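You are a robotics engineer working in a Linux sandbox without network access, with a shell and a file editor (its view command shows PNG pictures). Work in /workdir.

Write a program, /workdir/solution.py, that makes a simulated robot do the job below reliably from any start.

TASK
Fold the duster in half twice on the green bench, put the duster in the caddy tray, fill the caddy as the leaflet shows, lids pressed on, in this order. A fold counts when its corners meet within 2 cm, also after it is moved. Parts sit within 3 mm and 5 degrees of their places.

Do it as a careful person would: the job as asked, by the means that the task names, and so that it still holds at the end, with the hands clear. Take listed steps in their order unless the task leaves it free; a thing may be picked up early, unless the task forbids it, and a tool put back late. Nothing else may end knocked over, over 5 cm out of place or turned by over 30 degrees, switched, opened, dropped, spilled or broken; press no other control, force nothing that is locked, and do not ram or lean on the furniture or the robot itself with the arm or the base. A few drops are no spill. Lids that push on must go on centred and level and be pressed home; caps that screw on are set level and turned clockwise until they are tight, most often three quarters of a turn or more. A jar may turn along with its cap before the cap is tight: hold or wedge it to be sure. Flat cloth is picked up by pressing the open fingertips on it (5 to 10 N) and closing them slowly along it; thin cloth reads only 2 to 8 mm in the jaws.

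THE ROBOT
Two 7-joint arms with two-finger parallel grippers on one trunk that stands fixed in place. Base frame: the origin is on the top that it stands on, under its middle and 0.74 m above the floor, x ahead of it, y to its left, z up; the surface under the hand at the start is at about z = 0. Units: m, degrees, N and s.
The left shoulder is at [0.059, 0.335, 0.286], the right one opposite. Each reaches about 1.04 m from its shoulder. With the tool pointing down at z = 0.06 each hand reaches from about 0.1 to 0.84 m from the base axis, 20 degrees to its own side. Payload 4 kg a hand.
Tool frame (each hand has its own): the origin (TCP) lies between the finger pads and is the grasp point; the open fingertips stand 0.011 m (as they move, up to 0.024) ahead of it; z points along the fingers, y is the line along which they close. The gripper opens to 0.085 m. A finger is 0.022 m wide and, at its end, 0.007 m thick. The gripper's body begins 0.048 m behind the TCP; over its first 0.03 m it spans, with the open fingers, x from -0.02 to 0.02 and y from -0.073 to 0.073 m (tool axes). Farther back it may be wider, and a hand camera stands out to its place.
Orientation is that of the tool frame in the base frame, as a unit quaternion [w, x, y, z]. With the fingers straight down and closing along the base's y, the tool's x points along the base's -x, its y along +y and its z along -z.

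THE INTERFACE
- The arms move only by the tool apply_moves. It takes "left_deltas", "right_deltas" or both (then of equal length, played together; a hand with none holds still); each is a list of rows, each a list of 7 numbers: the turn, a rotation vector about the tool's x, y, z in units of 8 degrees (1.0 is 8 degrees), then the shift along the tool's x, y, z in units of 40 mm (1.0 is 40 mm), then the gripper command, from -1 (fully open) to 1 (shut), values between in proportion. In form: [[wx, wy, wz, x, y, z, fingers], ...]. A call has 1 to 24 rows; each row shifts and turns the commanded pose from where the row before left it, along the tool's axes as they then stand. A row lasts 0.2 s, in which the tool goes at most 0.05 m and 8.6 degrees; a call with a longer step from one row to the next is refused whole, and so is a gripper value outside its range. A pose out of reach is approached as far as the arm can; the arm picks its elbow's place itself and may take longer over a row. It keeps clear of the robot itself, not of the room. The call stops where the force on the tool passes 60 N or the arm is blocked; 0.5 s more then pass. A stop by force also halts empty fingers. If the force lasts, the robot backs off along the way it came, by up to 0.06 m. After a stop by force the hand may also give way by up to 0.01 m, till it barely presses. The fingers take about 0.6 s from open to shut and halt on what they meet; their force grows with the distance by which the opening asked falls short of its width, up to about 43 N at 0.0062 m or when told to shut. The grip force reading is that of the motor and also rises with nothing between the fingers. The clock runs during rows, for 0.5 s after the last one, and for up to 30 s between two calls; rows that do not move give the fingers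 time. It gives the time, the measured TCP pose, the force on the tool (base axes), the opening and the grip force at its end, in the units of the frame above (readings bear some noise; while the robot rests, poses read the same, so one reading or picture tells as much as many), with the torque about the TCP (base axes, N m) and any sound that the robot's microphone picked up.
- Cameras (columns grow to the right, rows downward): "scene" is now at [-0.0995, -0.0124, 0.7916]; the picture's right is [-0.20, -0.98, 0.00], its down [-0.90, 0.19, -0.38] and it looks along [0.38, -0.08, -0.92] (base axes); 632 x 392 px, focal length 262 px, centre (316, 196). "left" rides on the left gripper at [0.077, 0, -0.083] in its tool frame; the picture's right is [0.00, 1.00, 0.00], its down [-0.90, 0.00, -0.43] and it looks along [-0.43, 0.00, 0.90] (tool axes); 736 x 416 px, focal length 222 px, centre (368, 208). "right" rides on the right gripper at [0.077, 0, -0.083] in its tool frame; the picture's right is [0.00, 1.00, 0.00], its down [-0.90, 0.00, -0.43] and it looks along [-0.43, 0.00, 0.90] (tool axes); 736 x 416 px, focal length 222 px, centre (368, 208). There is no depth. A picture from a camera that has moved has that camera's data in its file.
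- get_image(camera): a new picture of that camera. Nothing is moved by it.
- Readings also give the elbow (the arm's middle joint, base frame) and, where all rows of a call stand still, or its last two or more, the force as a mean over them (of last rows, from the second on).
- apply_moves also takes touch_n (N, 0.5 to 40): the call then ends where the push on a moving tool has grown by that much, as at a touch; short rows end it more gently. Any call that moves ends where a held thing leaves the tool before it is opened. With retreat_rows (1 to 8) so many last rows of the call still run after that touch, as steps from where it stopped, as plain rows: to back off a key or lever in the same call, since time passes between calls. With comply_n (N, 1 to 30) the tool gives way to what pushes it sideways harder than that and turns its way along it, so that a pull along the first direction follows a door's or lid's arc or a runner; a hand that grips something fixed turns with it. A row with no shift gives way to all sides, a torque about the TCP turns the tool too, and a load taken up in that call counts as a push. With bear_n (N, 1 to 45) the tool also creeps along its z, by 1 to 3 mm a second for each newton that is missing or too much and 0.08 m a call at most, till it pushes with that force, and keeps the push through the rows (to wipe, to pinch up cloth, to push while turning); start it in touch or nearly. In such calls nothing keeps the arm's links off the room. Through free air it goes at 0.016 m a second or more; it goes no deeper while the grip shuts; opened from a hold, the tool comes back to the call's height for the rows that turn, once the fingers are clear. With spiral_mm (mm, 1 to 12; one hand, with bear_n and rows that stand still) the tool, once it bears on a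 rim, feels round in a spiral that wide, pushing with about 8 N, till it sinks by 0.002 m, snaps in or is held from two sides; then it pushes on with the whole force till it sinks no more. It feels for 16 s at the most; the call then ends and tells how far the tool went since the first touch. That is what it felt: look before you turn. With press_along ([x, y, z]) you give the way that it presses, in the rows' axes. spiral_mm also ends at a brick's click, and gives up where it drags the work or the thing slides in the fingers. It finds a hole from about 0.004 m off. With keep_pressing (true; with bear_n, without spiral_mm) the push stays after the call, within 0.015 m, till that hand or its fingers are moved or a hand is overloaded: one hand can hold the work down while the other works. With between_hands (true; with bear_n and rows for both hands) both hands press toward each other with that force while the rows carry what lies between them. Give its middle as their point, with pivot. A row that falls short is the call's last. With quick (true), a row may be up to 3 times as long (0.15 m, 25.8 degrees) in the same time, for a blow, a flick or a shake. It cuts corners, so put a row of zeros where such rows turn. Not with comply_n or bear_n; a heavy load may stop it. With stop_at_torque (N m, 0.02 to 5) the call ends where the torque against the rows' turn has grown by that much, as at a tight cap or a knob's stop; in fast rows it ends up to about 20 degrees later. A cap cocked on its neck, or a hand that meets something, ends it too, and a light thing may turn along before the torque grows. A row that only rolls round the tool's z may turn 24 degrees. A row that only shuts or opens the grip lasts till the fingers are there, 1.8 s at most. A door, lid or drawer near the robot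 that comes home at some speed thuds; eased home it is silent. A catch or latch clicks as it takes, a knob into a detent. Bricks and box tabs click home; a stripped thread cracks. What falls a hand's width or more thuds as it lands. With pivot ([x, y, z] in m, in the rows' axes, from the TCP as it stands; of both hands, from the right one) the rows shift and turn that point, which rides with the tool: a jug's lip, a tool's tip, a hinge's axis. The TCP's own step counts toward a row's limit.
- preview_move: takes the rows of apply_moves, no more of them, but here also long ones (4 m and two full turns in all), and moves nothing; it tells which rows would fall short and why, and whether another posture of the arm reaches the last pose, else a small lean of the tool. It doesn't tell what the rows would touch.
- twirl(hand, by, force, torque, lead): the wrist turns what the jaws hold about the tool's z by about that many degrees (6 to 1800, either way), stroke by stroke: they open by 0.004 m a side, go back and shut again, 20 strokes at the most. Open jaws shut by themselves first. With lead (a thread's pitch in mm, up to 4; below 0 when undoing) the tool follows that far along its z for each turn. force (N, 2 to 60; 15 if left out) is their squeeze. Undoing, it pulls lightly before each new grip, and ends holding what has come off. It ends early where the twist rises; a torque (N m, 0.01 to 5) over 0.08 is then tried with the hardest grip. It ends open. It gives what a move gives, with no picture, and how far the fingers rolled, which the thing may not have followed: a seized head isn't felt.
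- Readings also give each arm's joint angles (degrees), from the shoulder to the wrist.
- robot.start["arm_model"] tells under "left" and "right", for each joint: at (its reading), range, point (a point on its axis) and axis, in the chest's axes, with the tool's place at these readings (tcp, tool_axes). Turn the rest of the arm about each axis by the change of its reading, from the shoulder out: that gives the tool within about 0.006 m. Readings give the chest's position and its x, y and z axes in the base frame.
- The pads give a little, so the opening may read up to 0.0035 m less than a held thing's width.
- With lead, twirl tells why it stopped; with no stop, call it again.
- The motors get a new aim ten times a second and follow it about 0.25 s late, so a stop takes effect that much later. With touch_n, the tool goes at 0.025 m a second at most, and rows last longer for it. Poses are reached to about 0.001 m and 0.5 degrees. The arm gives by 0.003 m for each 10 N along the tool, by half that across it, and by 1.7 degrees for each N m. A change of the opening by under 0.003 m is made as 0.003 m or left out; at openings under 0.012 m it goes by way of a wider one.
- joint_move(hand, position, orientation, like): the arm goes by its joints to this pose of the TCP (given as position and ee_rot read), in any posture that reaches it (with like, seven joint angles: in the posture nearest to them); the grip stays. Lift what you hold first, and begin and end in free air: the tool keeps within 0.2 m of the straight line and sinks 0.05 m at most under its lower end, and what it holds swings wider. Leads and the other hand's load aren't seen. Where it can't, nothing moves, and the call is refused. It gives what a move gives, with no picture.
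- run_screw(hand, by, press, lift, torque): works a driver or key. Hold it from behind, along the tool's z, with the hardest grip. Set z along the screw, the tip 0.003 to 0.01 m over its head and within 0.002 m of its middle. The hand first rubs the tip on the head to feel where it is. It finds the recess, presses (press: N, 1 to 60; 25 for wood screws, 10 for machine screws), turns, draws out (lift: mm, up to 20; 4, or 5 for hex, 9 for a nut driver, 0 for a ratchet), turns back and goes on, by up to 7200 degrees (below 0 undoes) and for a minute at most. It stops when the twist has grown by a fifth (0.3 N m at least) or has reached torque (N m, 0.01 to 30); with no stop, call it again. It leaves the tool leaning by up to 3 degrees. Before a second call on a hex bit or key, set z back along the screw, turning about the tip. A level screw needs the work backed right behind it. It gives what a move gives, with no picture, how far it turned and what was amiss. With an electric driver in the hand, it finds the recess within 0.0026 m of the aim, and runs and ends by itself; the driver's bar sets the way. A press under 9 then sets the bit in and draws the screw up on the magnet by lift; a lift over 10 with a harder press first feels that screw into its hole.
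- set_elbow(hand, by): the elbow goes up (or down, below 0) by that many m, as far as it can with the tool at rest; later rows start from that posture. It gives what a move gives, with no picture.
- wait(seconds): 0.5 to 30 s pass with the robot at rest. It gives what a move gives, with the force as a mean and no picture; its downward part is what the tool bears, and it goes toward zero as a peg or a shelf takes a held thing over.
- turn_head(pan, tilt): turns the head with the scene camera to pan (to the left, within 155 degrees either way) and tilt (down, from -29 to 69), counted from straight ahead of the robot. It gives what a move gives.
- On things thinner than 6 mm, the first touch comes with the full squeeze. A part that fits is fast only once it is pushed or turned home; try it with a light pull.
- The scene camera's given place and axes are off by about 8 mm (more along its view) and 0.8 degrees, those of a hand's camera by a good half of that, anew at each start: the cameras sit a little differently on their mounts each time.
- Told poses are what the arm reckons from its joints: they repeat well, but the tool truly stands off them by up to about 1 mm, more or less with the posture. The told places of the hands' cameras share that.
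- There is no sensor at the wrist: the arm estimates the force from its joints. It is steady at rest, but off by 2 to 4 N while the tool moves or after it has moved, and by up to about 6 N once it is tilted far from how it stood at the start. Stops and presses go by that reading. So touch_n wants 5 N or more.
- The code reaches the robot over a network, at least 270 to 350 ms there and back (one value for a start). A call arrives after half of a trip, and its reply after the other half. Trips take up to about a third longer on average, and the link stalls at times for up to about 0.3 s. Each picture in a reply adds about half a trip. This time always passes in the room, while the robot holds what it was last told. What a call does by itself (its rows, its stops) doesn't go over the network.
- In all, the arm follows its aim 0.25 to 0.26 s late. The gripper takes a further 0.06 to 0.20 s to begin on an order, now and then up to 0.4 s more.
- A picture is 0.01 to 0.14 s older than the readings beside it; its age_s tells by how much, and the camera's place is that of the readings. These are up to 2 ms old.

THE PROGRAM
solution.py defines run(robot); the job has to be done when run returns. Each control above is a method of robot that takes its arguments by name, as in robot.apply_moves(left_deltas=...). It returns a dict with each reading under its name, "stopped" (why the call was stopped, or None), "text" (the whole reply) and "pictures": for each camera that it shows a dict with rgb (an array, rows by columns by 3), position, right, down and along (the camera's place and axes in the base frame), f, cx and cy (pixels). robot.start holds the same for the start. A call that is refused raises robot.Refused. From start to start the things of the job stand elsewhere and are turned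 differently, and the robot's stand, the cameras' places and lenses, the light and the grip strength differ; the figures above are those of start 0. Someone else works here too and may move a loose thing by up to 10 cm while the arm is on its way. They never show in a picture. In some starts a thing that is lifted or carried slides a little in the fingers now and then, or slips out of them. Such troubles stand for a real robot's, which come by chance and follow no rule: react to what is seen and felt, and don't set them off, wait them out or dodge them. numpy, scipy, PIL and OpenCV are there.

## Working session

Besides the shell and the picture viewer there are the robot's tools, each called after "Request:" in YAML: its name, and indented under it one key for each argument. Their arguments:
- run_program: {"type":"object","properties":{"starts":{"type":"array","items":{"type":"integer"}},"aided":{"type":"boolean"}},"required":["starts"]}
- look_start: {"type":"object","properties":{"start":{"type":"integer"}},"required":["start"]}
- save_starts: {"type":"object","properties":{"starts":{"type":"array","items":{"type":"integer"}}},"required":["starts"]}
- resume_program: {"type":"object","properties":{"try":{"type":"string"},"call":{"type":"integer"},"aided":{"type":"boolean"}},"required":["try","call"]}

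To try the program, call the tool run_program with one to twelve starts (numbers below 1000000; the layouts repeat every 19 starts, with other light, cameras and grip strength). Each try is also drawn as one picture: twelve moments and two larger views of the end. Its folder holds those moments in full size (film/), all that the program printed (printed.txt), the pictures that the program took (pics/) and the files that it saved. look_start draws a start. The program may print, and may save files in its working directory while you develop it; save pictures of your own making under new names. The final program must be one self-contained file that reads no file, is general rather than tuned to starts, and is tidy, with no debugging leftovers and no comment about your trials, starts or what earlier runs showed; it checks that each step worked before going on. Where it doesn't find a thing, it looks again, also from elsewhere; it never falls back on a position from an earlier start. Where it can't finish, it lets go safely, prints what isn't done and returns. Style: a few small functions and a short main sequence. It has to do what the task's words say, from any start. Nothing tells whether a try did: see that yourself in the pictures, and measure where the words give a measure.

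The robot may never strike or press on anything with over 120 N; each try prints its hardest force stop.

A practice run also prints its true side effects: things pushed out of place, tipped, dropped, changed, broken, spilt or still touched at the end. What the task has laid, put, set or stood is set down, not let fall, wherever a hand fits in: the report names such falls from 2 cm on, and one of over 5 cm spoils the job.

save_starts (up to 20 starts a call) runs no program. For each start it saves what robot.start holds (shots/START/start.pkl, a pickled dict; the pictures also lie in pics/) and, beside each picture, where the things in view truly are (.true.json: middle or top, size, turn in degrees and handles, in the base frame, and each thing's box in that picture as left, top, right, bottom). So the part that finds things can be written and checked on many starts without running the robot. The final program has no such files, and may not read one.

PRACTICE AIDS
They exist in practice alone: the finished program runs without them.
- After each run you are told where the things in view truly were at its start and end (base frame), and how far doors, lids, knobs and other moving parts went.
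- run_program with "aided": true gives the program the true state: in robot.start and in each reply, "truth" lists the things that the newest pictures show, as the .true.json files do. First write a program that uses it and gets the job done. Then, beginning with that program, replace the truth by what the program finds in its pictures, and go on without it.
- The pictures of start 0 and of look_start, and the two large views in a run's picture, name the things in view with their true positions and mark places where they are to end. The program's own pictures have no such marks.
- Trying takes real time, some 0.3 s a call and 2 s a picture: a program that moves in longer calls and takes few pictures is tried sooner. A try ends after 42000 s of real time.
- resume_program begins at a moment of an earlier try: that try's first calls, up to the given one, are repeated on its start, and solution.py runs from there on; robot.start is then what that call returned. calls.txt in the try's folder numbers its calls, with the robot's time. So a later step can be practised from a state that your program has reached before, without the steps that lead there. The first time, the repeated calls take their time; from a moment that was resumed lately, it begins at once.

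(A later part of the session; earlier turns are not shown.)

Request:
run_program:
  starts: [88,92,94,107,111,113,126,130,132,145,149,151]
  aided: true

```text
start 88: the program ran to its end; ended at 351 s after 175 calls; force stops 0; side effects: none; picture: runs/046_start88/film.png
truly, at the start (base frame, m): duster middle [0.398, 0.289, 0.018], its own corners [[0.33, 0.22, 0.01], [0.308, 0.315, 0.005], [0.453, 0.268, 0.025], [0.455, 0.212, 0.001]], 21% lying open; green bench top [0.375, -0.185, 0.0], turned 90.0 degrees; caddy tray top [0.415, -0.128, 0.018], turned 90.0 degrees; small oil bottle middle [0.221, -0.546, 0.015], turned 180.0 degrees; small cleaner bottle middle [0.499, -0.549, 0.015], turned -180.0 degrees; small cream bottle middle [0.346, -0.538, 0.015], turned 178.0 degrees; polish tin middle [0.25, -0.06, 0.026], turned -90.0 degrees; polish tin middle [0.25, -0.145, 0.026], turned -90.0 degrees; shine brush middle [0.237, -0.427, 0.028], turned -90.0 degrees; polish knob middle [0.409, -0.53, 0.014], turned 6.0 degrees; polish lid middle [0.218, -0.314, 0.017], turned 170.0 degrees; polish lid middle [0.219, -0.219, 0.017], turned 100.0 degrees; care caddy middle [0.415, -0.207, 0.026], turned -90.0 degrees; caddy board middle [0.365, -0.255, 0.006], turned -90.0 degrees; caddy leaflet middle [0.649, -0.196, 0.133], turned -88.0 degrees
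truly, at the end (base frame, m): duster middle [0.421, 0.128, 0.008], its own corners [[0.524, 0.004, 0.001], [0.289, 0.006, 0.001], [0.472, 0.224, 0.001], [0.496, 0.272, 0.001]], 55% lying open; green bench top [0.375, -0.185, 0.0], turned 90.0 degrees; caddy tray top [0.415, -0.128, 0.018], turned 90.0 degrees; small oil bottle middle [0.221, -0.546, 0.015], turned 180.0 degrees; small cleaner bottle middle [0.499, -0.549, 0.015], turned -180.0 degrees; small cream bottle middle [0.346, -0.538, 0.015], turned 178.0 degrees; polish tin middle [0.25, -0.06, 0.026], turned -90.0 degrees; polish tin middle [0.25, -0.145, 0.026], turned -90.0 degrees; shine brush middle [0.237, -0.427, 0.028], turned -90.0 degrees; polish knob middle [0.409, -0.53, 0.014], turned 6.0 degrees; polish lid middle [0.218, -0.314, 0.017], turned 170.0 degrees; polish lid middle [0.219, -0.219, 0.017], turned 100.0 degrees; care caddy middle [0.415, -0.207, 0.026], turned -90.0 degrees; caddy board middle [0.365, -0.255, 0.006], turned -90.0 degrees; caddy leaflet middle [0.649, -0.196, 0.133], turned -88.0 degrees; leather coin purse middle [0.405, 0.496, 0.008], turned -4.0 degrees

start 92: the program ran to its end; ended at 320 s after 172 calls; force stops 0; side effects: none; picture: runs/046_start92/film.png
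truly, at the start (base frame, m): duster middle [0.372, 0.397, 0.021], its own corners [[0.32, 0.367, 0.001], [0.292, 0.436, 0.003], [0.402, 0.368, 0.029], [0.413, 0.305, 0.001]], 20% lying open; green bench top [0.375, -0.085, 0.0], turned 90.0 degrees; caddy tray top [0.415, -0.028, 0.018], turned 90.0 degrees; small oil bottle middle [0.309, -0.325, 0.053], turned 101.0 degrees; small cleaner bottle middle [0.486, -0.442, 0.015], turned -179.0 degrees; small cream bottle middle [0.36, -0.345, 0.053], turned -90.0 degrees; polish tin middle [0.196, 0.053, 0.023], turned 125.0 degrees; polish tin middle [0.25, -0.045, 0.026], turned -90.0 degrees; shine brush middle [0.206, -0.399, 0.025], turned 26.0 degrees; polish knob middle [0.363, -0.438, 0.014], turned -10.0 degrees; polish lid middle [0.25, -0.217, 0.017], turned 90.0 degrees; polish lid middle [0.226, -0.139, 0.017], turned -116.0 degrees; care caddy middle [0.415, -0.107, 0.026], turned -90.0 degrees; caddy board middle [0.365, -0.155, 0.006], turned -90.0 degrees; caddy leaflet middle [0.663, -0.095, 0.133], turned -87.0 degrees
truly, at the end (base frame, m): duster middle [0.53, 0.341, 0.008], its own corners [[0.59, 0.186, 0.001], [0.365, 0.261, 0.001], [0.595, 0.43, 0.001], [0.646, 0.464, 0.003]], 58% lying open; green bench top [0.375, -0.085, 0.0], turned 90.0 degrees; caddy tray top [0.415, -0.028, 0.018], turned 90.0 degrees; small oil bottle middle [0.309, -0.325, 0.053], turned 101.0 degrees; small cleaner bottle middle [0.486, -0.442, 0.015], turned -179.0 degrees; small cream bottle middle [0.36, -0.345, 0.053], turned -90.0 degrees; polish tin middle [0.196, 0.053, 0.023], turned 125.0 degrees; polish tin middle [0.25, -0.045, 0.026], turned -90.0 degrees; shine brush middle [0.206, -0.399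, 0.025], turned 26.0 degrees; polish knob middle [0.363, -0.438, 0.014], turned -10.0 degrees; polish lid middle [0.25, -0.217, 0.017], turned 90.0 degrees; polish lid middle [0.226, -0.139, 0.017], turned -116.0 degrees; care caddy middle [0.415, -0.107, 0.026], turned -90.0 degrees; caddy board middle [0.365, -0.155, 0.006], turned -90.0 degrees; caddy leaflet middle [0.663, -0.095, 0.133], turned -87.0 degrees; leather coin purse middle [0.405, 0.596, 0.008], turned -4.0 degrees
truly, parts that move: brown mailer right lid wing turns from 90 (shut) to 0 (open) degrees: 0 at the start, 0 to 0 on the way, 0 at the end; brown mailer right inner wall turns from 90 (shut) to 0 (open) degrees: 0 at the start, 0 to 0 on the way, 0 at the end

start 94: the program ran to its end; ended at 342 s after 180 calls; force stops 0; side effects: none; picture: runs/046_start94/film.png
truly, at the start (base frame, m): duster middle [0.341, 0.354, 0.02], its own corners [[0.29, 0.325, 0.001], [0.259, 0.388, 0.008], [0.353, 0.327, 0.05], [0.395, 0.26, 0.001]], 20% lying open; green bench top [0.375, -0.135, 0.0], turned 90.0 degrees; caddy tray top [0.415, -0.078, 0.018], turned 90.0 degrees; small oil bottle middle [0.391, -0.481, 0.015], turned 0.0 degrees; small cleaner bottle middle [0.509, -0.429, 0.053], turned -2.0 degrees; small cream bottle middle [0.413, -0.37, 0.053], turned 23.0 degrees; polish tin middle [0.219, -0.016, 0.026], turned 172.0 degrees; polish tin middle [0.211, -0.095, 0.026], turned 57.0 degrees; shine brush middle [0.2, -0.347, 0.027], turned -177.0 degrees; polish knob middle [0.297, -0.395, 0.035], turned -90.0 degrees; polish lid middle [0.25, -0.267, 0.017], turned 90.0 degrees; polish lid middle [0.207, -0.188, 0.017], turned 166.0 degrees; caddy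 leaflet middle [0.671, -0.203, 0.133], turned -87.0 degrees; care caddy middle [0.415, -0.157, 0.026], turned -90.0 degrees; caddy board middle [0.365, -0.205, 0.006], turned -90.0 degrees
truly, at the end (base frame, m): duster middle [0.487, 0.146, 0.004], its own corners [[0.378, 0.044, 0.001], [0.322, 0.177, 0.003], [0.587, 0.31, 0.001], [0.671, 0.054, 0.001]], 82% lying open; green bench top [0.375, -0.135, 0.0], turned 90.0 degrees; caddy tray top [0.415, -0.078, 0.018], turned 90.0 degrees; small oil bottle middle [0.391, -0.481, 0.015], turned 0.0 degrees; small cleaner bottle middle [0.509, -0.429, 0.053], turned -2.0 degrees; small cream bottle middle [0.413, -0.37, 0.053], turned 23.0 degrees; polish tin middle [0.219, -0.016, 0.026], turned 172.0 degrees; polish tin middle [0.211, -0.095, 0.026], turned 57.0 degrees; shine brush middle [0.2, -0.347, 0.027], turned -177.0 degrees; polish knob middle [0.297, -0.395, 0.035], turned -90.0 degrees; polish lid middle [0.25, -0.267, 0.017], turned 90.0 degrees; polish lid middle [0.207, -0.188, 0.017], turned 166.0 degrees; care caddy middle [0.415, -0.157, 0.026], turned -90.0 degrees; caddy board middle [0.365, -0.205, 0.006], turned -90.0 degrees; caddy leaflet middle [0.671, -0.203, 0.133], turned -87.0 degrees

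start 107: the program ran to its end; ended at 347 s after 173 calls; force stops 0; side effects: none; picture: runs/046_start107/film.png
truly, at the start (base frame, m): duster middle [0.398, 0.289, 0.018], its own corners [[0.33, 0.22, 0.01], [0.308, 0.315, 0.005], [0.453, 0.268, 0.025], [0.455, 0.212, 0.001]], 21% lying open; green bench top [0.375, -0.185, 0.0], turned 90.0 degrees; caddy tray top [0.415, -0.128, 0.018], turned 90.0 degrees; small oil bottle middle [0.221, -0.546, 0.015], turned 180.0 degrees; small cleaner bottle middle [0.499, -0.549, 0.015], turned -180.0 degrees; small cream bottle middle [0.346, -0.538, 0.015], turned 178.0 degrees; polish tin middle [0.25, -0.06, 0.026], turned -90.0 degrees; polish tin middle [0.25, -0.145, 0.026], turned -90.0 degrees; shine brush middle [0.237, -0.427, 0.028], turned -90.0 degrees; polish knob middle [0.409, -0.53, 0.014], turned 6.0 degrees; polish lid middle [0.218, -0.314, 0.017], turned 170.0 degrees; polish lid middle [0.219, -0.219, 0.017], turned 100.0 degrees; care caddy middle [0.415, -0.207, 0.026], turned -90.0 degrees; caddy board middle [0.365, -0.255, 0.006], turned -90.0 degrees; caddy leaflet middle [0.649, -0.196, 0.133], turned -88.0 degrees
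truly, at the end (base frame, m): duster middle [0.456, 0.16, 0.002], its own corners [[0.248, 0.142, 0.001], [0.406, 0.319, 0.001], [0.63, 0.138, 0.001], [0.47, -0.019, 0.001]], 88% lying open; green bench top [0.375, -0.185, 0.0], turned 90.0 degrees; caddy tray top [0.415, -0.128, 0.018], turned 90.0 degrees; small oil bottle middle [0.221, -0.546, 0.015], turned 180.0 degrees; small cleaner bottle middle [0.499, -0.549, 0.015], turned -180.0 degrees; small cream bottle middle [0.346, -0.538, 0.015], turned 178.0 degrees; polish tin middle [0.25, -0.06, 0.026], turned -90.0 degrees; polish tin middle [0.25, -0.145, 0.026], turned -90.0 degrees; shine brush middle [0.237, -0.427, 0.028], turned -90.0 degrees; polish knob middle [0.409, -0.53, 0.014], turned 6.0 degrees; polish lid middle [0.218, -0.314, 0.017], turned 170.0 degrees; polish lid middle [0.219, -0.219, 0.017], turned 100.0 degrees; care caddy middle [0.415, -0.207, 0.026], turned -90.0 degrees; caddy board middle [0.365, -0.255, 0.006], turned -90.0 degrees; caddy leaflet middle [0.649, -0.196, 0.133], turned -88.0 degrees; leather coin purse middle [0.405, 0.496, 0.008], turned -4.0 degrees
truly, parts that move: brown mailer right inner wall turns from 90 (shut) to 0 (open) degrees: 0 at the start, 0 to 0 on the way, 0 at the end
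duster: the duster is not in the fingers; trying again

start 111: the program ran to its end; ended at 342 s after 170 calls; force stops 0; side effects: none; picture: runs/046_start111/film.png
truly, at the start (base frame, m): duster middle [0.372, 0.397, 0.021], its own corners [[0.32, 0.367, 0.001], [0.292, 0.436, 0.003], [0.402, 0.367, 0.029], [0.413, 0.305, 0.001]], 20% lying open; green bench top [0.375, -0.085, 0.0], turned 90.0 degrees; caddy tray top [0.415, -0.028, 0.018], turned 90.0 degrees; small oil bottle middle [0.309, -0.325, 0.053], turned 101.0 degrees; small cleaner bottle middle [0.486, -0.442, 0.015], turned -179.0 degrees; small cream bottle middle [0.36, -0.345, 0.053], turned -90.0 degrees; polish tin middle [0.196, 0.053, 0.023], turned 125.0 degrees; polish tin middle [0.25, -0.045, 0.026], turned -90.0 degrees; shine brush middle [0.206, -0.399, 0.025], turned 26.0 degrees; polish knob middle [0.363, -0.439, 0.014], turned -10.0 degrees; polish lid middle [0.25, -0.217, 0.017], turned 90.0 degrees; polish lid middle [0.226, -0.139, 0.017], turned -116.0 degrees; care caddy middle [0.415, -0.107, 0.026], turned -90.0 degrees; caddy board middle [0.365, -0.155, 0.006], turned -90.0 degrees; caddy leaflet middle [0.663, -0.096, 0.133], turned -87.0 degrees
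truly, at the end (base frame, m): duster middle [0.417, 0.251, 0.002], its own corners [[0.26, 0.108, 0.001], [0.312, 0.337, 0.001], [0.57, 0.391, 0.007], [0.556, 0.106, 0.001]], 96% lying open; green bench top [0.375, -0.085, 0.0], turned 90.0 degrees; caddy tray top [0.415, -0.028, 0.018], turned 90.0 degrees; small oil bottle middle [0.309, -0.325, 0.053], turned 101.0 degrees; small cleaner bottle middle [0.486, -0.442, 0.015], turned -179.0 degrees; small cream bottle middle [0.36, -0.345, 0.053], turned -90.0 degrees; polish tin middle [0.196, 0.053, 0.023], turned 125.0 degrees; polish tin middle [0.25, -0.045, 0.026], turned -90.0 degrees; shine brush middle [0.206, -0.399, 0.025], turned 26.0 degrees; polish knob middle [0.363, -0.439, 0.014], turned -10.0 degrees; polish lid middle [0.25, -0.217, 0.017], turned 90.0 degrees; polish lid middle [0.226, -0.139, 0.017], turned -116.0 degrees; care caddy middle [0.415, -0.107, 0.026], turned -90.0 degrees; caddy board middle [0.365, -0.155, 0.006], turned -90.0 degrees; caddy leaflet middle [0.663, -0.096, 0.133], turned -87.0 degrees; leather coin purse middle [0.405, 0.596, 0.008], turned -4.0 degrees

start 113: the program ran to its end; ended at 307 s after 167 calls; force stops 0; side effects: none; picture: runs/046_start113/film.png
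truly, at the start (base frame, m): duster middle [0.341, 0.354, 0.02], its own corners [[0.29, 0.325, 0.001], [0.259, 0.388, 0.008], [0.353, 0.327, 0.05], [0.395, 0.26, 0.001]], 20% lying open; green bench top [0.375, -0.135, 0.0], turned 90.0 degrees; caddy tray top [0.415, -0.078, 0.018], turned 90.0 degrees; small oil bottle middle [0.391, -0.481, 0.015], turned 0.0 degrees; small cleaner bottle middle [0.509, -0.429, 0.053], turned -2.0 degrees; small cream bottle middle [0.413, -0.37, 0.053], turned 23.0 degrees; polish tin middle [0.219, -0.016, 0.026], turned 172.0 degrees; polish tin middle [0.211, -0.095, 0.026], turned 57.0 degrees; shine brush middle [0.2, -0.347, 0.027], turned -177.0 degrees; polish knob middle [0.297, -0.395, 0.035], turned -90.0 degrees; polish lid middle [0.25, -0.267, 0.017], turned 90.0 degrees; polish lid middle [0.207, -0.188, 0.017], turned 166.0 degrees; care caddy middle [0.415, -0.157, 0.026], turned -90.0 degrees; caddy board middle [0.365, -0.205, 0.006], turned -90.0 degrees; caddy leaflet middle [0.671, -0.203, 0.133], turned -87.0 degrees
truly, at the end (base frame, m): duster middle [0.545, 0.305, 0.009], its own corners [[0.622, 0.168, 0.003], [0.401, 0.227, 0.002], [0.624, 0.37, 0.013], [0.663, 0.42, 0.001]], 51% lying open; green bench top [0.375, -0.135, 0.0], turned 90.0 degrees; caddy tray top [0.415, -0.078, 0.018], turned 90.0 degrees; small oil bottle middle [0.391, -0.481, 0.015], turned 0.0 degrees; small cleaner bottle middle [0.509, -0.429, 0.053], turned -2.0 degrees; small cream bottle middle [0.413, -0.37, 0.053], turned 23.0 degrees; polish tin middle [0.219, -0.016, 0.026], turned 172.0 degrees; polish tin middle [0.211, -0.095, 0.026], turned 57.0 degrees; shine brush middle [0.2, -0.347, 0.027], turned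 -177.0 degrees; polish knob middle [0.297, -0.395, 0.035], turned -90.0 degrees; polish lid middle [0.25, -0.267, 0.017], turned 90.0 degrees; polish lid middle [0.207, -0.188, 0.017], turned 166.0 degrees; care caddy middle [0.415, -0.157, 0.026], turned -90.0 degrees; caddy board middle [0.365, -0.205, 0.006], turned -90.0 degrees; caddy leaflet middle [0.671, -0.203, 0.133], turned -87.0 degrees; leather coin purse middle [0.405, 0.546, 0.008], turned -4.0 degrees
truly, parts that move: brown mailer right inner wall turns from 90 (shut) to 0 (open) degrees: 0 at the start, 0 to 0 on the way, 0 at the end; brown mailer right wall top turns from 90 (shut) to 0 (open) degrees: 0 at the start, 0 to 0 on the way, 0 at the end; brown mailer right lid wing turns from 90 (shut) to 0 (open) degrees: 0 at the start, 0 to 0 on the way, 0 at the end
duster: the duster is not in the fingers; trying again

start 126: the program ran to its end; ended at 331 s after 173 calls; force stops 0; side effects: none; picture: runs/046_start126/film.png
truly, at the start (base frame, m): duster middle [0.398, 0.289, 0.018], its own corners [[0.33, 0.22, 0.01], [0.308, 0.315, 0.005], [0.453, 0.268, 0.025], [0.455, 0.212, 0.001]], 21% lying open; green bench top [0.375, -0.185, 0.0], turned 90.0 degrees; caddy tray top [0.415, -0.128, 0.018], turned 90.0 degrees; small oil bottle middle [0.221, -0.546, 0.015], turned 180.0 degrees; small cleaner bottle middle [0.499, -0.549, 0.015], turned -180.0 degrees; small cream bottle middle [0.346, -0.538, 0.015], turned 178.0 degrees; polish tin middle [0.25, -0.06, 0.026], turned -90.0 degrees; polish tin middle [0.25, -0.145, 0.026], turned -90.0 degrees; shine brush middle [0.237, -0.427, 0.028], turned -90.0 degrees; polish knob middle [0.409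, -0.53, 0.014], turned 6.0 degrees; polish lid middle [0.218, -0.314, 0.017], turned 170.0 degrees; polish lid middle [0.219, -0.219, 0.017], turned 100.0 degrees; care caddy middle [0.415, -0.207, 0.026], turned -90.0 degrees; caddy board middle [0.365, -0.255, 0.006], turned -90.0 degrees; caddy leaflet middle [0.649, -0.196, 0.133], turned -88.0 degrees
truly, at the end (base frame, m): duster middle [0.376, 0.176, 0.002], its own corners [[0.239, 0.022, 0.001], [0.226, 0.253, 0.001], [0.516, 0.311, 0.001], [0.533, 0.045, 0.001]], 91% lying open; green bench top [0.375, -0.185, 0.0], turned 90.0 degrees; caddy tray top [0.415, -0.128, 0.018], turned 90.0 degrees; small oil bottle middle [0.221, -0.546, 0.015], turned 180.0 degrees; small cleaner bottle middle [0.499, -0.549, 0.015], turned -180.0 degrees; small cream bottle middle [0.346, -0.538, 0.015], turned 178.0 degrees; polish tin middle [0.25, -0.06, 0.026], turned -90.0 degrees; polish tin middle [0.25, -0.145, 0.026], turned -90.0 degrees; shine brush middle [0.237, -0.427, 0.028], turned -90.0 degrees; polish knob middle [0.409, -0.53, 0.014], turned 6.0 degrees; polish lid middle [0.218, -0.314, 0.017], turned 170.0 degrees; polish lid middle [0.219, -0.219, 0.017], turned 100.0 degrees; care caddy middle [0.415, -0.207, 0.026], turned -90.0 degrees; caddy board middle [0.365, -0.255, 0.006], turned -90.0 degrees; caddy leaflet middle [0.649, -0.196, 0.133], turned -88.0 degrees; balm tin middle [0.275, 0.496, 0.008], turned -85.0 degrees

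start 130: the program ran to its end; ended at 331 s after 171 calls; force stops 0; side effects: none; picture: runs/046_start130/film.png
truly, at the start (base frame, m): duster middle [0.372, 0.397, 0.021], its own corners [[0.32, 0.367, 0.001], [0.292, 0.436, 0.003], [0.402, 0.368, 0.029], [0.413, 0.305, 0.001]], 20% lying open; green bench top [0.375, -0.085, 0.0], turned 90.0 degrees; caddy tray top [0.415, -0.028, 0.018], turned 90.0 degrees; small oil bottle middle [0.309, -0.325, 0.053], turned 101.0 degrees; small cleaner bottle middle [0.486, -0.442, 0.015], turned -179.0 degrees; small cream bottle middle [0.36, -0.345, 0.053], turned -90.0 degrees; polish tin middle [0.196, 0.053, 0.023], turned 125.0 degrees; polish tin middle [0.25, -0.045, 0.026], turned -90.0 degrees; shine brush middle [0.206, -0.399, 0.025], turned 26.0 degrees; polish knob middle [0.363, -0.438, 0.014], turned -10.0 degrees; polish lid middle [0.25, -0.217, 0.017], turned 90.0 degrees; polish lid middle [0.226, -0.139, 0.017], turned -116.0 degrees; care caddy middle [0.415, -0.107, 0.026], turned -90.0 degrees; caddy board middle [0.365, -0.155, 0.006], turned -90.0 degrees; caddy leaflet middle [0.663, -0.095, 0.133], turned -87.0 degrees
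truly, at the end (base frame, m): duster middle [0.523, 0.332, 0.002], its own corners [[0.382, 0.18, 0.001], [0.383, 0.388, 0.001], [0.662, 0.436, 0.001], [0.673, 0.209, 0.001]], 85% lying open; green bench top [0.375, -0.085, 0.0], turned 90.0 degrees; caddy tray top [0.415, -0.028, 0.018], turned 90.0 degrees; small oil bottle middle [0.309, -0.325, 0.053], turned 101.0 degrees; small cleaner bottle middle [0.486, -0.442, 0.015], turned -179.0 degrees; small cream bottle middle [0.36, -0.345, 0.053], turned -90.0 degrees; polish tin middle [0.196, 0.053, 0.023], turned 125.0 degrees; polish tin middle [0.25, -0.045, 0.026], turned -90.0 degrees; shine brush middle [0.206, -0.399, 0.025], turned 26.0 degrees; polish knob middle [0.363, -0.438, 0.014], turned -10.0 degrees; polish lid middle [0.25, -0.217, 0.017], turned 90.0 degrees; polish lid middle [0.226, -0.139, 0.017], turned -116.0 degrees; care caddy middle [0.415, -0.107, 0.026], turned -90.0 degrees; caddy board middle [0.365, -0.155, 0.006], turned -90.0 degrees; caddy leaflet middle [0.663, -0.095, 0.133], turned -87.0 degrees; leather coin purse middle [0.405, 0.596, 0.008], turned -4.0 degrees

start 132: the program ran to its end; ended at 338 s after 174 calls; force stops 0; side effects: none; picture: runs/046_start132/film.png
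truly, at the start (base frame, m): duster middle [0.341, 0.354, 0.02], its own corners [[0.29, 0.325, 0.001], [0.259, 0.388, 0.008], [0.353, 0.327, 0.05], [0.395, 0.26, 0.001]], 20% lying open; green bench top [0.375, -0.135, 0.0], turned 90.0 degrees; caddy tray top [0.415, -0.078, 0.018], turned 90.0 degrees; small oil bottle middle [0.391, -0.481, 0.015], turned 0.0 degrees; small cleaner bottle middle [0.509, -0.429, 0.053], turned -2.0 degrees; small cream bottle middle [0.413, -0.37, 0.053], turned 23.0 degrees; polish tin middle [0.219, -0.016, 0.026], turned 172.0 degrees; polish tin middle [0.211, -0.095, 0.026], turned 57.0 degrees; shine brush middle [0.2, -0.347, 0.027], turned -177.0 degrees; polish knob middle [0.297, -0.395, 0.035], turned -90.0 degrees; polish lid middle [0.25, -0.267, 0.017], turned 90.0 degrees; polish lid middle [0.207, -0.188, 0.017], turned 166.0 degrees; care caddy middle [0.415, -0.157, 0.026], turned -90.0 degrees; caddy board middle [0.365, -0.205, 0.006], turned -90.0 degrees; caddy leaflet middle [0.671, -0.203, 0.133], turned -87.0 degrees
truly, at the end (base frame, m): duster middle [0.504, 0.284, 0.003], its own corners [[0.564, 0.145, 0.002], [0.378, 0.15, 0.001], [0.496, 0.413, 0.001], [0.664, 0.408, 0.001]], 81% lying open; green bench top [0.375, -0.135, 0.0], turned 90.0 degrees; caddy tray top [0.415, -0.078, 0.018], turned 90.0 degrees; small oil bottle middle [0.391, -0.481, 0.015], turned 0.0 degrees; small cleaner bottle middle [0.509, -0.429, 0.053], turned -2.0 degrees; small cream bottle middle [0.413, -0.37, 0.053], turned 23.0 degrees; polish tin middle [0.219, -0.016, 0.026], turned 172.0 degrees; polish tin middle [0.211, -0.095, 0.026], turned 57.0 degrees; shine brush middle [0.2, -0.347, 0.027], turned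 -177.0 degrees; polish knob middle [0.297, -0.395, 0.035], turned -90.0 degrees; polish lid middle [0.25, -0.267, 0.017], turned 90.0 degrees; polish lid middle [0.207, -0.188, 0.017], turned 166.0 degrees; care caddy middle [0.415, -0.157, 0.026], turned -90.0 degrees; caddy board middle [0.365, -0.205, 0.006], turned -90.0 degrees; caddy leaflet middle [0.671, -0.203, 0.133], turned -87.0 degrees; leather coin purse middle [0.405, 0.546, 0.008], turned -4.0 degrees
truly, parts that move: brown mailer right lid wing turns from 90 (shut) to 0 (open) degrees: 0 at the start, 0 to 0 on the way, 0 at the end

start 145: the program ran to its end; ended at 336 s after 173 calls; force stops 0; side effects: none; picture: runs/046_start145/film.png
truly, at the start (base frame, m): duster middle [0.398, 0.289, 0.018], its own corners [[0.33, 0.22, 0.01], [0.308, 0.315, 0.005], [0.453, 0.268, 0.025], [0.455, 0.212, 0.001]], 21% lying open; green bench top [0.375, -0.185, 0.0], turned 90.0 degrees; caddy tray top [0.415, -0.128, 0.018], turned 90.0 degrees; small oil bottle middle [0.221, -0.546, 0.015], turned 180.0 degrees; small cleaner bottle middle [0.499, -0.549, 0.015], turned -180.0 degrees; small cream bottle middle [0.346, -0.538, 0.015], turned 178.0 degrees; polish tin middle [0.25, -0.06, 0.026], turned -90.0 degrees; polish tin middle [0.25, -0.145, 0.026], turned -90.0 degrees; shine brush middle [0.237, -0.427, 0.028], turned -90.0 degrees; polish knob middle [0.409, -0.53, 0.014], turned 6.0 degrees; polish lid middle [0.218, -0.314, 0.017], turned 170.0 degrees; polish lid middle [0.219, -0.219, 0.017], turned 100.0 degrees; care caddy middle [0.415, -0.207, 0.026], turned -90.0 degrees; caddy board middle [0.365, -0.255, 0.006], turned -90.0 degrees; caddy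 leaflet middle [0.649, -0.196, 0.133], turned -88.0 degrees
truly, at the end (base frame, m): duster middle [0.417, 0.147, 0.002], its own corners [[0.263, 0.001, 0.001], [0.314, 0.239, 0.001], [0.567, 0.293, 0.002], [0.558, 0.016, 0.003]], 96% lying open; green bench top [0.375, -0.185, 0.0], turned 90.0 degrees; caddy tray top [0.415, -0.128, 0.018], turned 90.0 degrees; small oil bottle middle [0.221, -0.546, 0.015], turned 180.0 degrees; small cleaner bottle middle [0.499, -0.549, 0.015], turned -180.0 degrees; small cream bottle middle [0.346, -0.538, 0.015], turned 178.0 degrees; polish tin middle [0.25, -0.06, 0.026], turned -90.0 degrees; polish tin middle [0.25, -0.145, 0.026], turned -90.0 degrees; shine brush middle [0.237, -0.427, 0.028], turned -90.0 degrees; polish knob middle [0.409, -0.53, 0.014], turned 6.0 degrees; polish lid middle [0.218, -0.314, 0.017], turned 170.0 degrees; polish lid middle [0.219, -0.219, 0.017], turned 100.0 degrees; care caddy middle [0.415, -0.207, 0.026], turned -90.0 degrees; caddy board middle [0.365, -0.255, 0.006], turned -90.0 degrees; caddy leaflet middle [0.649, -0.196, 0.133], turned -88.0 degrees; leather coin purse middle [0.405, 0.496, 0.008], turned -4.0 degrees
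truly, parts that move: brown mailer right lid wing turns from 90 (shut) to 0 (open) degrees: 0 at the start, 0 to 0 on the way, 0 at the end

start 149: the program ran to its end; ended at 302 s after 164 calls; force stops 0; side effects: none; picture: runs/046_start149/film.png
truly, at the start (base frame, m): duster middle [0.372, 0.397, 0.021], its own corners [[0.32, 0.367, 0.001], [0.292, 0.436, 0.003], [0.402, 0.368, 0.029], [0.413, 0.305, 0.001]], 20% lying open; green bench top [0.375, -0.085, 0.0], turned 90.0 degrees; caddy tray top [0.415, -0.028, 0.018], turned 90.0 degrees; small oil bottle middle [0.309, -0.325, 0.053], turned 101.0 degrees; small cleaner bottle middle [0.486, -0.442, 0.015], turned -179.0 degrees; small cream bottle middle [0.36, -0.345, 0.053], turned -90.0 degrees; polish tin middle [0.196, 0.053, 0.023], turned 125.0 degrees; polish tin middle [0.25, -0.045, 0.026], turned -90.0 degrees; shine brush middle [0.206, -0.399, 0.025], turned 26.0 degrees; polish knob middle [0.363, -0.438, 0.014], turned -10.0 degrees; polish lid middle [0.25, -0.217, 0.017], turned 90.0 degrees; polish lid middle [0.226, -0.139, 0.017], turned -116.0 degrees; care caddy middle [0.415, -0.107, 0.026], turned -90.0 degrees; caddy board middle [0.365, -0.155, 0.006], turned -90.0 degrees; caddy leaflet middle [0.663, -0.095, 0.133], turned -87.0 degrees; leather coin purse middle [0.405, 0.596, 0.008], turned -4.0 degrees
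truly, at the end (base frame, m): duster middle [0.463, 0.262, 0.002], its own corners [[0.447, 0.081, 0.001], [0.289, 0.245, 0.001], [0.531, 0.4, 0.001], [0.665, 0.246, 0.001]], 86% lying open; green bench top [0.375, -0.085, 0.0], turned 90.0 degrees; caddy tray top [0.415, -0.028, 0.018], turned 90.0 degrees; small oil bottle middle [0.309, -0.325, 0.053], turned 101.0 degrees; small cleaner bottle middle [0.486, -0.442, 0.015], turned -179.0 degrees; small cream bottle middle [0.36, -0.345, 0.053], turned -90.0 degrees; polish tin middle [0.196, 0.053, 0.023], turned 125.0 degrees; polish tin middle [0.25, -0.045, 0.026], turned -90.0 degrees; shine brush middle [0.206, -0.399, 0.025], turned 26.0 degrees; polish knob middle [0.363, -0.438, 0.014], turned -10.0 degrees; polish lid middle [0.25, -0.217, 0.017], turned 90.0 degrees; polish lid middle [0.226, -0.139, 0.017], turned -116.0 degrees; care caddy middle [0.415, -0.107, 0.026], turned -90.0 degrees; caddy board middle [0.365, -0.155, 0.006], turned -90.0 degrees; caddy leaflet middle [0.663, -0.095, 0.133], turned -87.0 degrees; leather coin purse middle [0.405, 0.596, 0.008], turned -4.0 degrees

start 151: the program ran to its end; ended at 344 s after 182 calls; force stops 0; side effects: none; picture: runs/046_start151/film.png
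truly, at the start (base frame, m): duster middle [0.341, 0.354, 0.02], its own corners [[0.29, 0.325, 0.001], [0.259, 0.388, 0.008], [0.353, 0.327, 0.05], [0.395, 0.26, 0.001]], 20% lying open; green bench top [0.375, -0.135, 0.0], turned 90.0 degrees; caddy tray top [0.415, -0.078, 0.018], turned 90.0 degrees; small oil bottle middle [0.391, -0.481, 0.015], turned 0.0 degrees; small cleaner bottle middle [0.509, -0.429, 0.053], turned -2.0 degrees; small cream bottle middle [0.413, -0.37, 0.053], turned 23.0 degrees; polish tin middle [0.219, -0.016, 0.026], turned 172.0 degrees; polish tin middle [0.211, -0.095, 0.026], turned 57.0 degrees; shine brush middle [0.2, -0.347, 0.027], turned -177.0 degrees; polish knob middle [0.297, -0.395, 0.035], turned -90.0 degrees; polish lid middle [0.25, -0.267, 0.017], turned 90.0 degrees; polish lid middle [0.207, -0.188, 0.017], turned 166.0 degrees; care caddy middle [0.415, -0.157, 0.026], turned -90.0 degrees; caddy leaflet middle [0.671, -0.203, 0.133], turned -87.0 degrees; caddy board middle [0.365, -0.205, 0.006], turned -90.0 degrees
truly, at the end (base frame, m): duster middle [0.543, 0.25, 0.003], its own corners [[0.416, 0.089, 0.005], [0.394, 0.315, 0.003], [0.658, 0.419, 0.001], [0.706, 0.131, 0.002]], 89% lying open; green bench top [0.375, -0.135, 0.0], turned 90.0 degrees; caddy tray top [0.415, -0.078, 0.018], turned 90.0 degrees; small oil bottle middle [0.391, -0.481, 0.015], turned 0.0 degrees; small cleaner bottle middle [0.509, -0.429, 0.053], turned -2.0 degrees; small cream bottle middle [0.413, -0.37, 0.053], turned 23.0 degrees; polish tin middle [0.219, -0.016, 0.026], turned 172.0 degrees; polish tin middle [0.211, -0.095, 0.026], turned 57.0 degrees; shine brush middle [0.2, -0.347, 0.027], turned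 -177.0 degrees; polish knob middle [0.297, -0.395, 0.035], turned -90.0 degrees; polish lid middle [0.25, -0.267, 0.017], turned 90.0 degrees; polish lid middle [0.207, -0.188, 0.017], turned 166.0 degrees; care caddy middle [0.415, -0.157, 0.026], turned -90.0 degrees; caddy board middle [0.365, -0.205, 0.006], turned -90.0 degrees; caddy leaflet middle [0.671, -0.203, 0.133], turned -87.0 degrees; leather coin purse middle [0.405, 0.546, 0.008], turned -4.0 degrees
truly, parts that move: brown mailer right lid wing turns from 90 (shut) to 0 (open) degrees: 0 at the start, 0 to 0 on the way, 0 at the end; brown mailer right inner wall turns from 90 (shut) to 0 (open) degrees: 0 at the start, 0 to 0 on the way, 0 at the end
```

```bash
cd /workdir; python3 dev/seq.py 046 | cut -c1-260; for s in 88 107 113 126 145; do echo == $s; grep -A7 "ACT P" runs/046_start$s/log.txt | cut -c9-150 | grep -v "z axes\|ACT"; done
```

```text
88 30:.21 d 50:.45 P0 69:.48 d 85:.5 d 100:.55 d 115:.55 d 130:.55 d 145:.55 d 160:.55 d 175:.55
92 29:.2 d 44:.4 P0 63:.4 d 78:.44 d 93:.43 d 108:.45 d 123:.44 d 138:.6 d 157:.6 d 172:.58
94 31:.2 d 46:.39 P0 65:.56 d 80:.69 d 98:.77 d 114:.85hh-- d 129:.89hh- d 147:.88hh- d 162:.82hh- d 180:.82h-
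107 35:.21 d 50:.45 P1 !duster is not in 68:.45 d 83:.51 d 98:.66 d 113:.88hh-- d 128:.89h-- d 143:.89hh-- d 158:.87h-- d 173:.88--h
111 32:.2 d 46:.41 P1 64:.67 d 79:.88hhh- d 95:.88hhh- d 110:.92hhh- d 125:.91hhh- d 140:.95hhh- d 155:.95hhh- d 170:.96hhh-
113 28:.2 d 43:.41 P1 !duster is not in 61:.41 d 76:.46 d 92:.47 d 107:.51 d 122:.51 d 137:.51 d 152:.47 d 167:.51
126 31:.21 d 45:.44 d 61:.51 P2 80:.7 d 95:.73 d 110:.88hh- d 125:.82hh-- d 143:.84h- d 158:.88hh- d 173:.91hh-
130 33:.2 d 48:.46 d 64:.66 d 79:.66 d 95:.83hh-- d 110:.89hh-- d 125:.88hh-- d 140:.77 d 156:.8 d 171:.85hh-
132 31:.2 d 46:.4 d 62:.46 P2 82:.54 d 97:.59 d 112:.76 d 130:.81--h- d 144:.81--h- d 159:.79 d 174:.81-h-
145 29:.21 d 44:.44 d 59:.5 P3 78:.8 d 94:.89hhh- d 109:.95hhh d 125:.96hhh- d 141:.96hhh d 157:.96hhh- d 173:.96hhh
149 30:.2 d 44:.45 d 59:.64 d 74:.63 d 89:.58 d 104:.56 d 119:.57 d 134:.72 d 149:.83hh-- d 164:.86-h-
151 31:.2 d 45:.42 d 61:.47 P3 81:.82-hh d 99:.87-hh- d 118:.89hhh- d 133:.91hhh- d 148:.87hh- d 163:.89--hh d 182:.89hhh-
== 88
    at 54 [0.0399] [[-191,-58,1],[-207,134,1],[12,-9,10],[50,-51,1]]
    shut 56 [0.0023] [[-188,-60,1],[-206,134,2],[13,-13,17],[50,-46,4]]
    up 58 [0.0023] [[-155,-87,1],[-201,125,2],[18,-4,70],[61,10,27]]
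    laid 61 [0.0023] [[10,-210,1],[-206,-149,1],[12,13,22],[54,34,1]]
VIEW 69 t 161 L None [590,505] [260,376,443,120] bl [27,29,36,146] w 30 hem 33 open 0.48 1-27 0h3 2-82 3-1
  drag [431,472] [280,230]
== 107
    at 54 [0.0304] [[-192,-54,1],[-209,136,1],[0,-3,13],[50,-45,1]]
    shut 56 [0.0] [[-192,-54,1],[-209,136,1],[3,-8,8],[51,-40,1]]
TROUBLE the duster is not in the fingers
VIEW 68 t 168 L None [507,428] [217,180,206,259] bl [1,26,0,20] w 19 hem 38 open 0.45 0h3 2-61 3h2 1-28
  drag [423,334] [280,230]
  agree 0.98
== 113
    at 47 [0.0301] [[-177,1,4],[-194,133,2],[4,-7,13],[67,-36,1]]
    shut 49 [0.0] [[-177,1,4],[-194,133,2],[10,-7,7],[67,-36,1]]
TROUBLE the duster is not in the fingers
VIEW 61 t 125 L None [512,424] [177,159,210,290] bl [16,7,4,26] w 15 hem 37 open 0.41 0-29 2-53 3h2 1-26
  drag [420,350] [280,230]
  agree 0.97
== 126
    at 65 [0.0403] [[-188,-39,1],[-127,189,1],[7,-11,6],[57,-42,1]]
    shut 67 [0.0024] [[-188,-40,1],[-129,188,1],[11,-13,7],[56,-41,1]]
    up 69 [0.0024] [[-244,-30,1],[-174,183,1],[16,-3,61],[19,-22,1]]
    laid 72 [0.0024] [[-243,-291,1],[-202,-75,1],[11,11,12],[48,-255,1]]
VIEW 80 t 181 L None [419,348] open 0.7 0h3 3h2 1-28
  drag [566,261] [660,215]
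== 145
    at 63 [0.0308] [[-189,-39,1],[-134,188,1],[5,-8,14],[55,-44,1]]
    shut 65 [0.002] [[-189,-40,1],[-134,187,1],[3,-2,22],[55,-43,1]]
    up 67 [0.002] [[-248,-31,1],[-184,186,1],[2,0,68],[-2,-36,1]]
    laid 70 [0.002] [[-250,-292,1],[-239,-68,1],[1,1,17],[39,-256,13]]
VIEW 78 t 177 L None [409,360] open 0.8 0h3 3h3 2h14 1-31
  drag [560,259] [660,215]
```

```bash
cd /workdir && python3 dev/views.py 046 5 0.62 111:46,64,79,110,170 145:59,78,94,109,173 151:61,81,99,118,182 130:48,64,79,95,171 107:68,83,98,113,173
```

```text
(no output)
```

View /workdir/v/a.png

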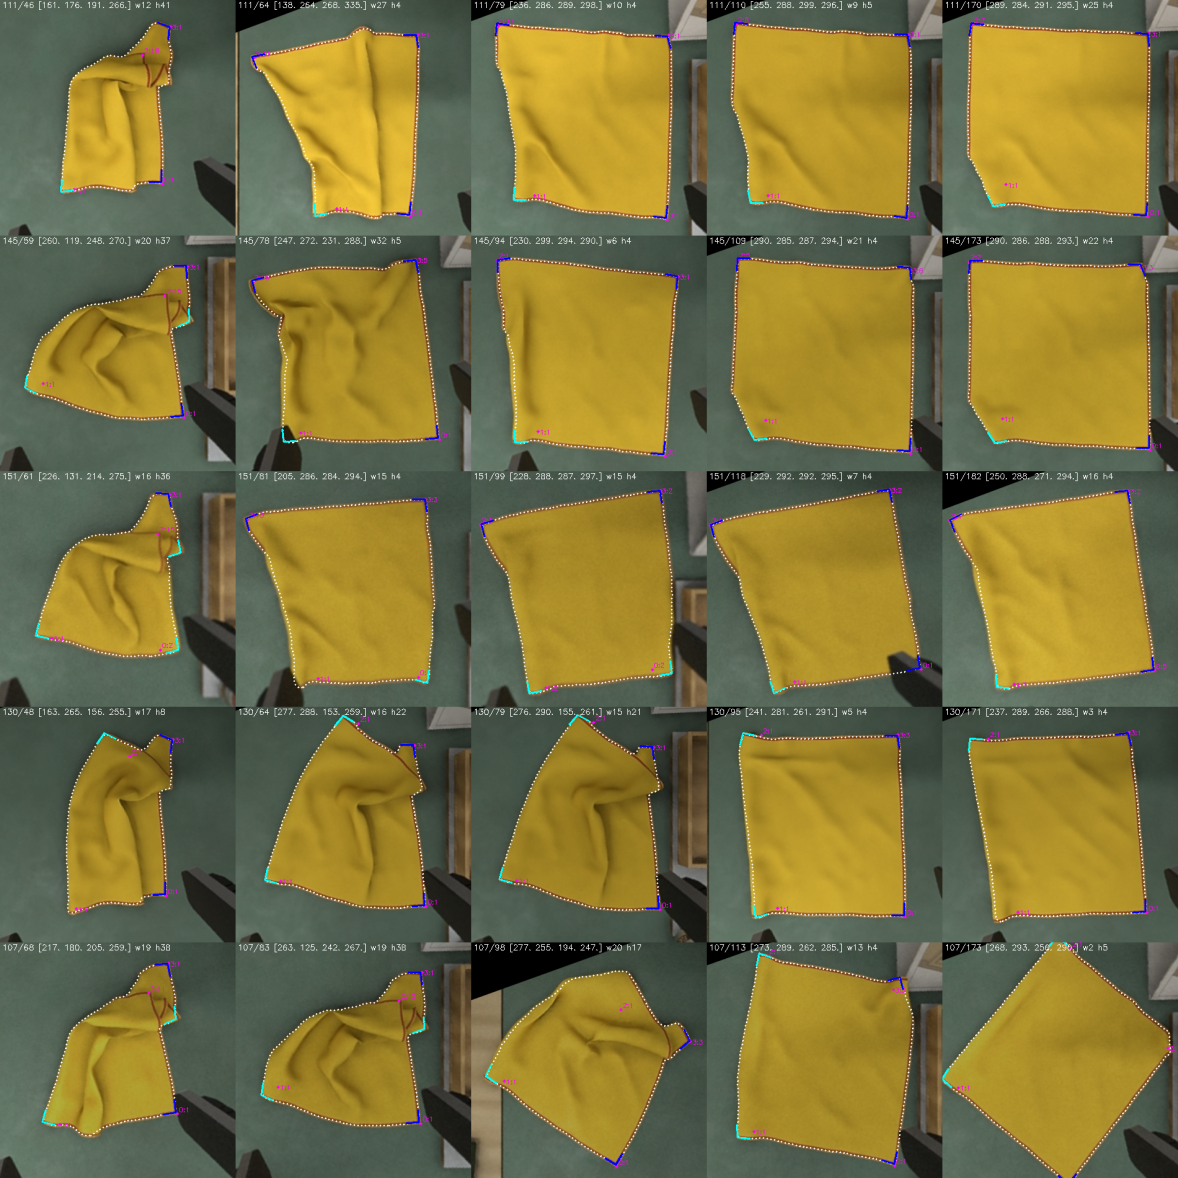

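```bash
cd /workdir && cat > dev/exp22.py <<'EOF'
import os
S=int(os.getcwd().split('start')[1]); VAR=(S//19)%3
EX={'n':0,'v':0}
def peel(rig,view,p,point,goal,tilt,high):
    way=unit(level(goal-p)); out=heading(point); end=35
    def held(q,h,a,t): return {"left":(level(q,h),a+270 if tilt else a+180,0,-t)}
    z=p[2]
    if tilt:
        zz=z-0.004
        pre=[held(p+0.03*out,zz+0.04,point,tilt),held(p+0.004*out,zz,point,tilt),held(p-0.016*out,zz,point,tilt)]; op=0.035
    else:
        pre=[held(p-0.012*out,z+0.05,point,0),held(p-0.012*out,z+0.02,point,0),held(p-0.012*out,z-0.008,point,0)]; op=0.04
    path=[held(p+0.0*out,z+0.04,point,tilt),held(p+0.04*way,high,(point+end)/2,tilt*.8),held(p+0.1*way,high,end,tilt*.7),held(goal-0.04*way,0.025,end,tilt*.7),held(goal,0.01,end,tilt*.7)]
    M=holding(rig,pre+path); log('  z axes',[mm(m['left'][:3,2]) for m in (M[2],M[-1])])
    off=stepped(M[-1],0.012*heading(end),0.02*heading(end)+0.02*Z,0.06*Z+0.02*heading(end))
    rig.jaws({"left":op}); rig.travel("left",*[m['left'] for m in M+off])
    rig.glide({"left":[m['left'] for m in M[1:3]]},0.04)
    cnote(rig,'at',['left'])
    rig.jaws({"left":0},6); cnote(rig,'shut',['left'])
    carry(rig,M[3:6],0.08); cnote(rig,'up',['left']); rig.robot.get_image(camera='scene')
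    carry(rig,M[6:],0.08); cnote(rig,'laid',['left'])
    release(rig,off)
    return (view.middle+goal)/2
_draw_out=draw_out
def draw_out(rig,view):
    EX['n']+=1
    C,t=tc(rig)
    if EX['n']==1 and C[2,2]>.007:
        log('ACT P'+str(VAR))
        return peel(rig,view,C[2],{1:-61,12:-55,16:-70,18:-92}[S%19],beside(rig,.66,.58),(40,40,0)[VAR],(.09,.24,.09)[VAR])
    return _draw_out(rig,view)
_overview=overview
def overview(*a,**k):
    EX['v']+=1
    if EX['v']>14: raise SystemExit
    return _overview(*a,**k)
def stow(rig,view): raise SystemExit
_run=run
def run(robot):
    with suppress(SystemExit): _run(robot)
EOF
bash dev/build.sh dev/notes.py dev/exp22.py; python3 -c "print([ s for s in range(57,114) if s%19 in (1,12,16,18)])"
```

```text
DUPLICATES ['overview', 'draw_out', 'stow', 'run']
[58, 69, 73, 75, 77, 88, 92, 94, 96, 107, 111, 113]
```

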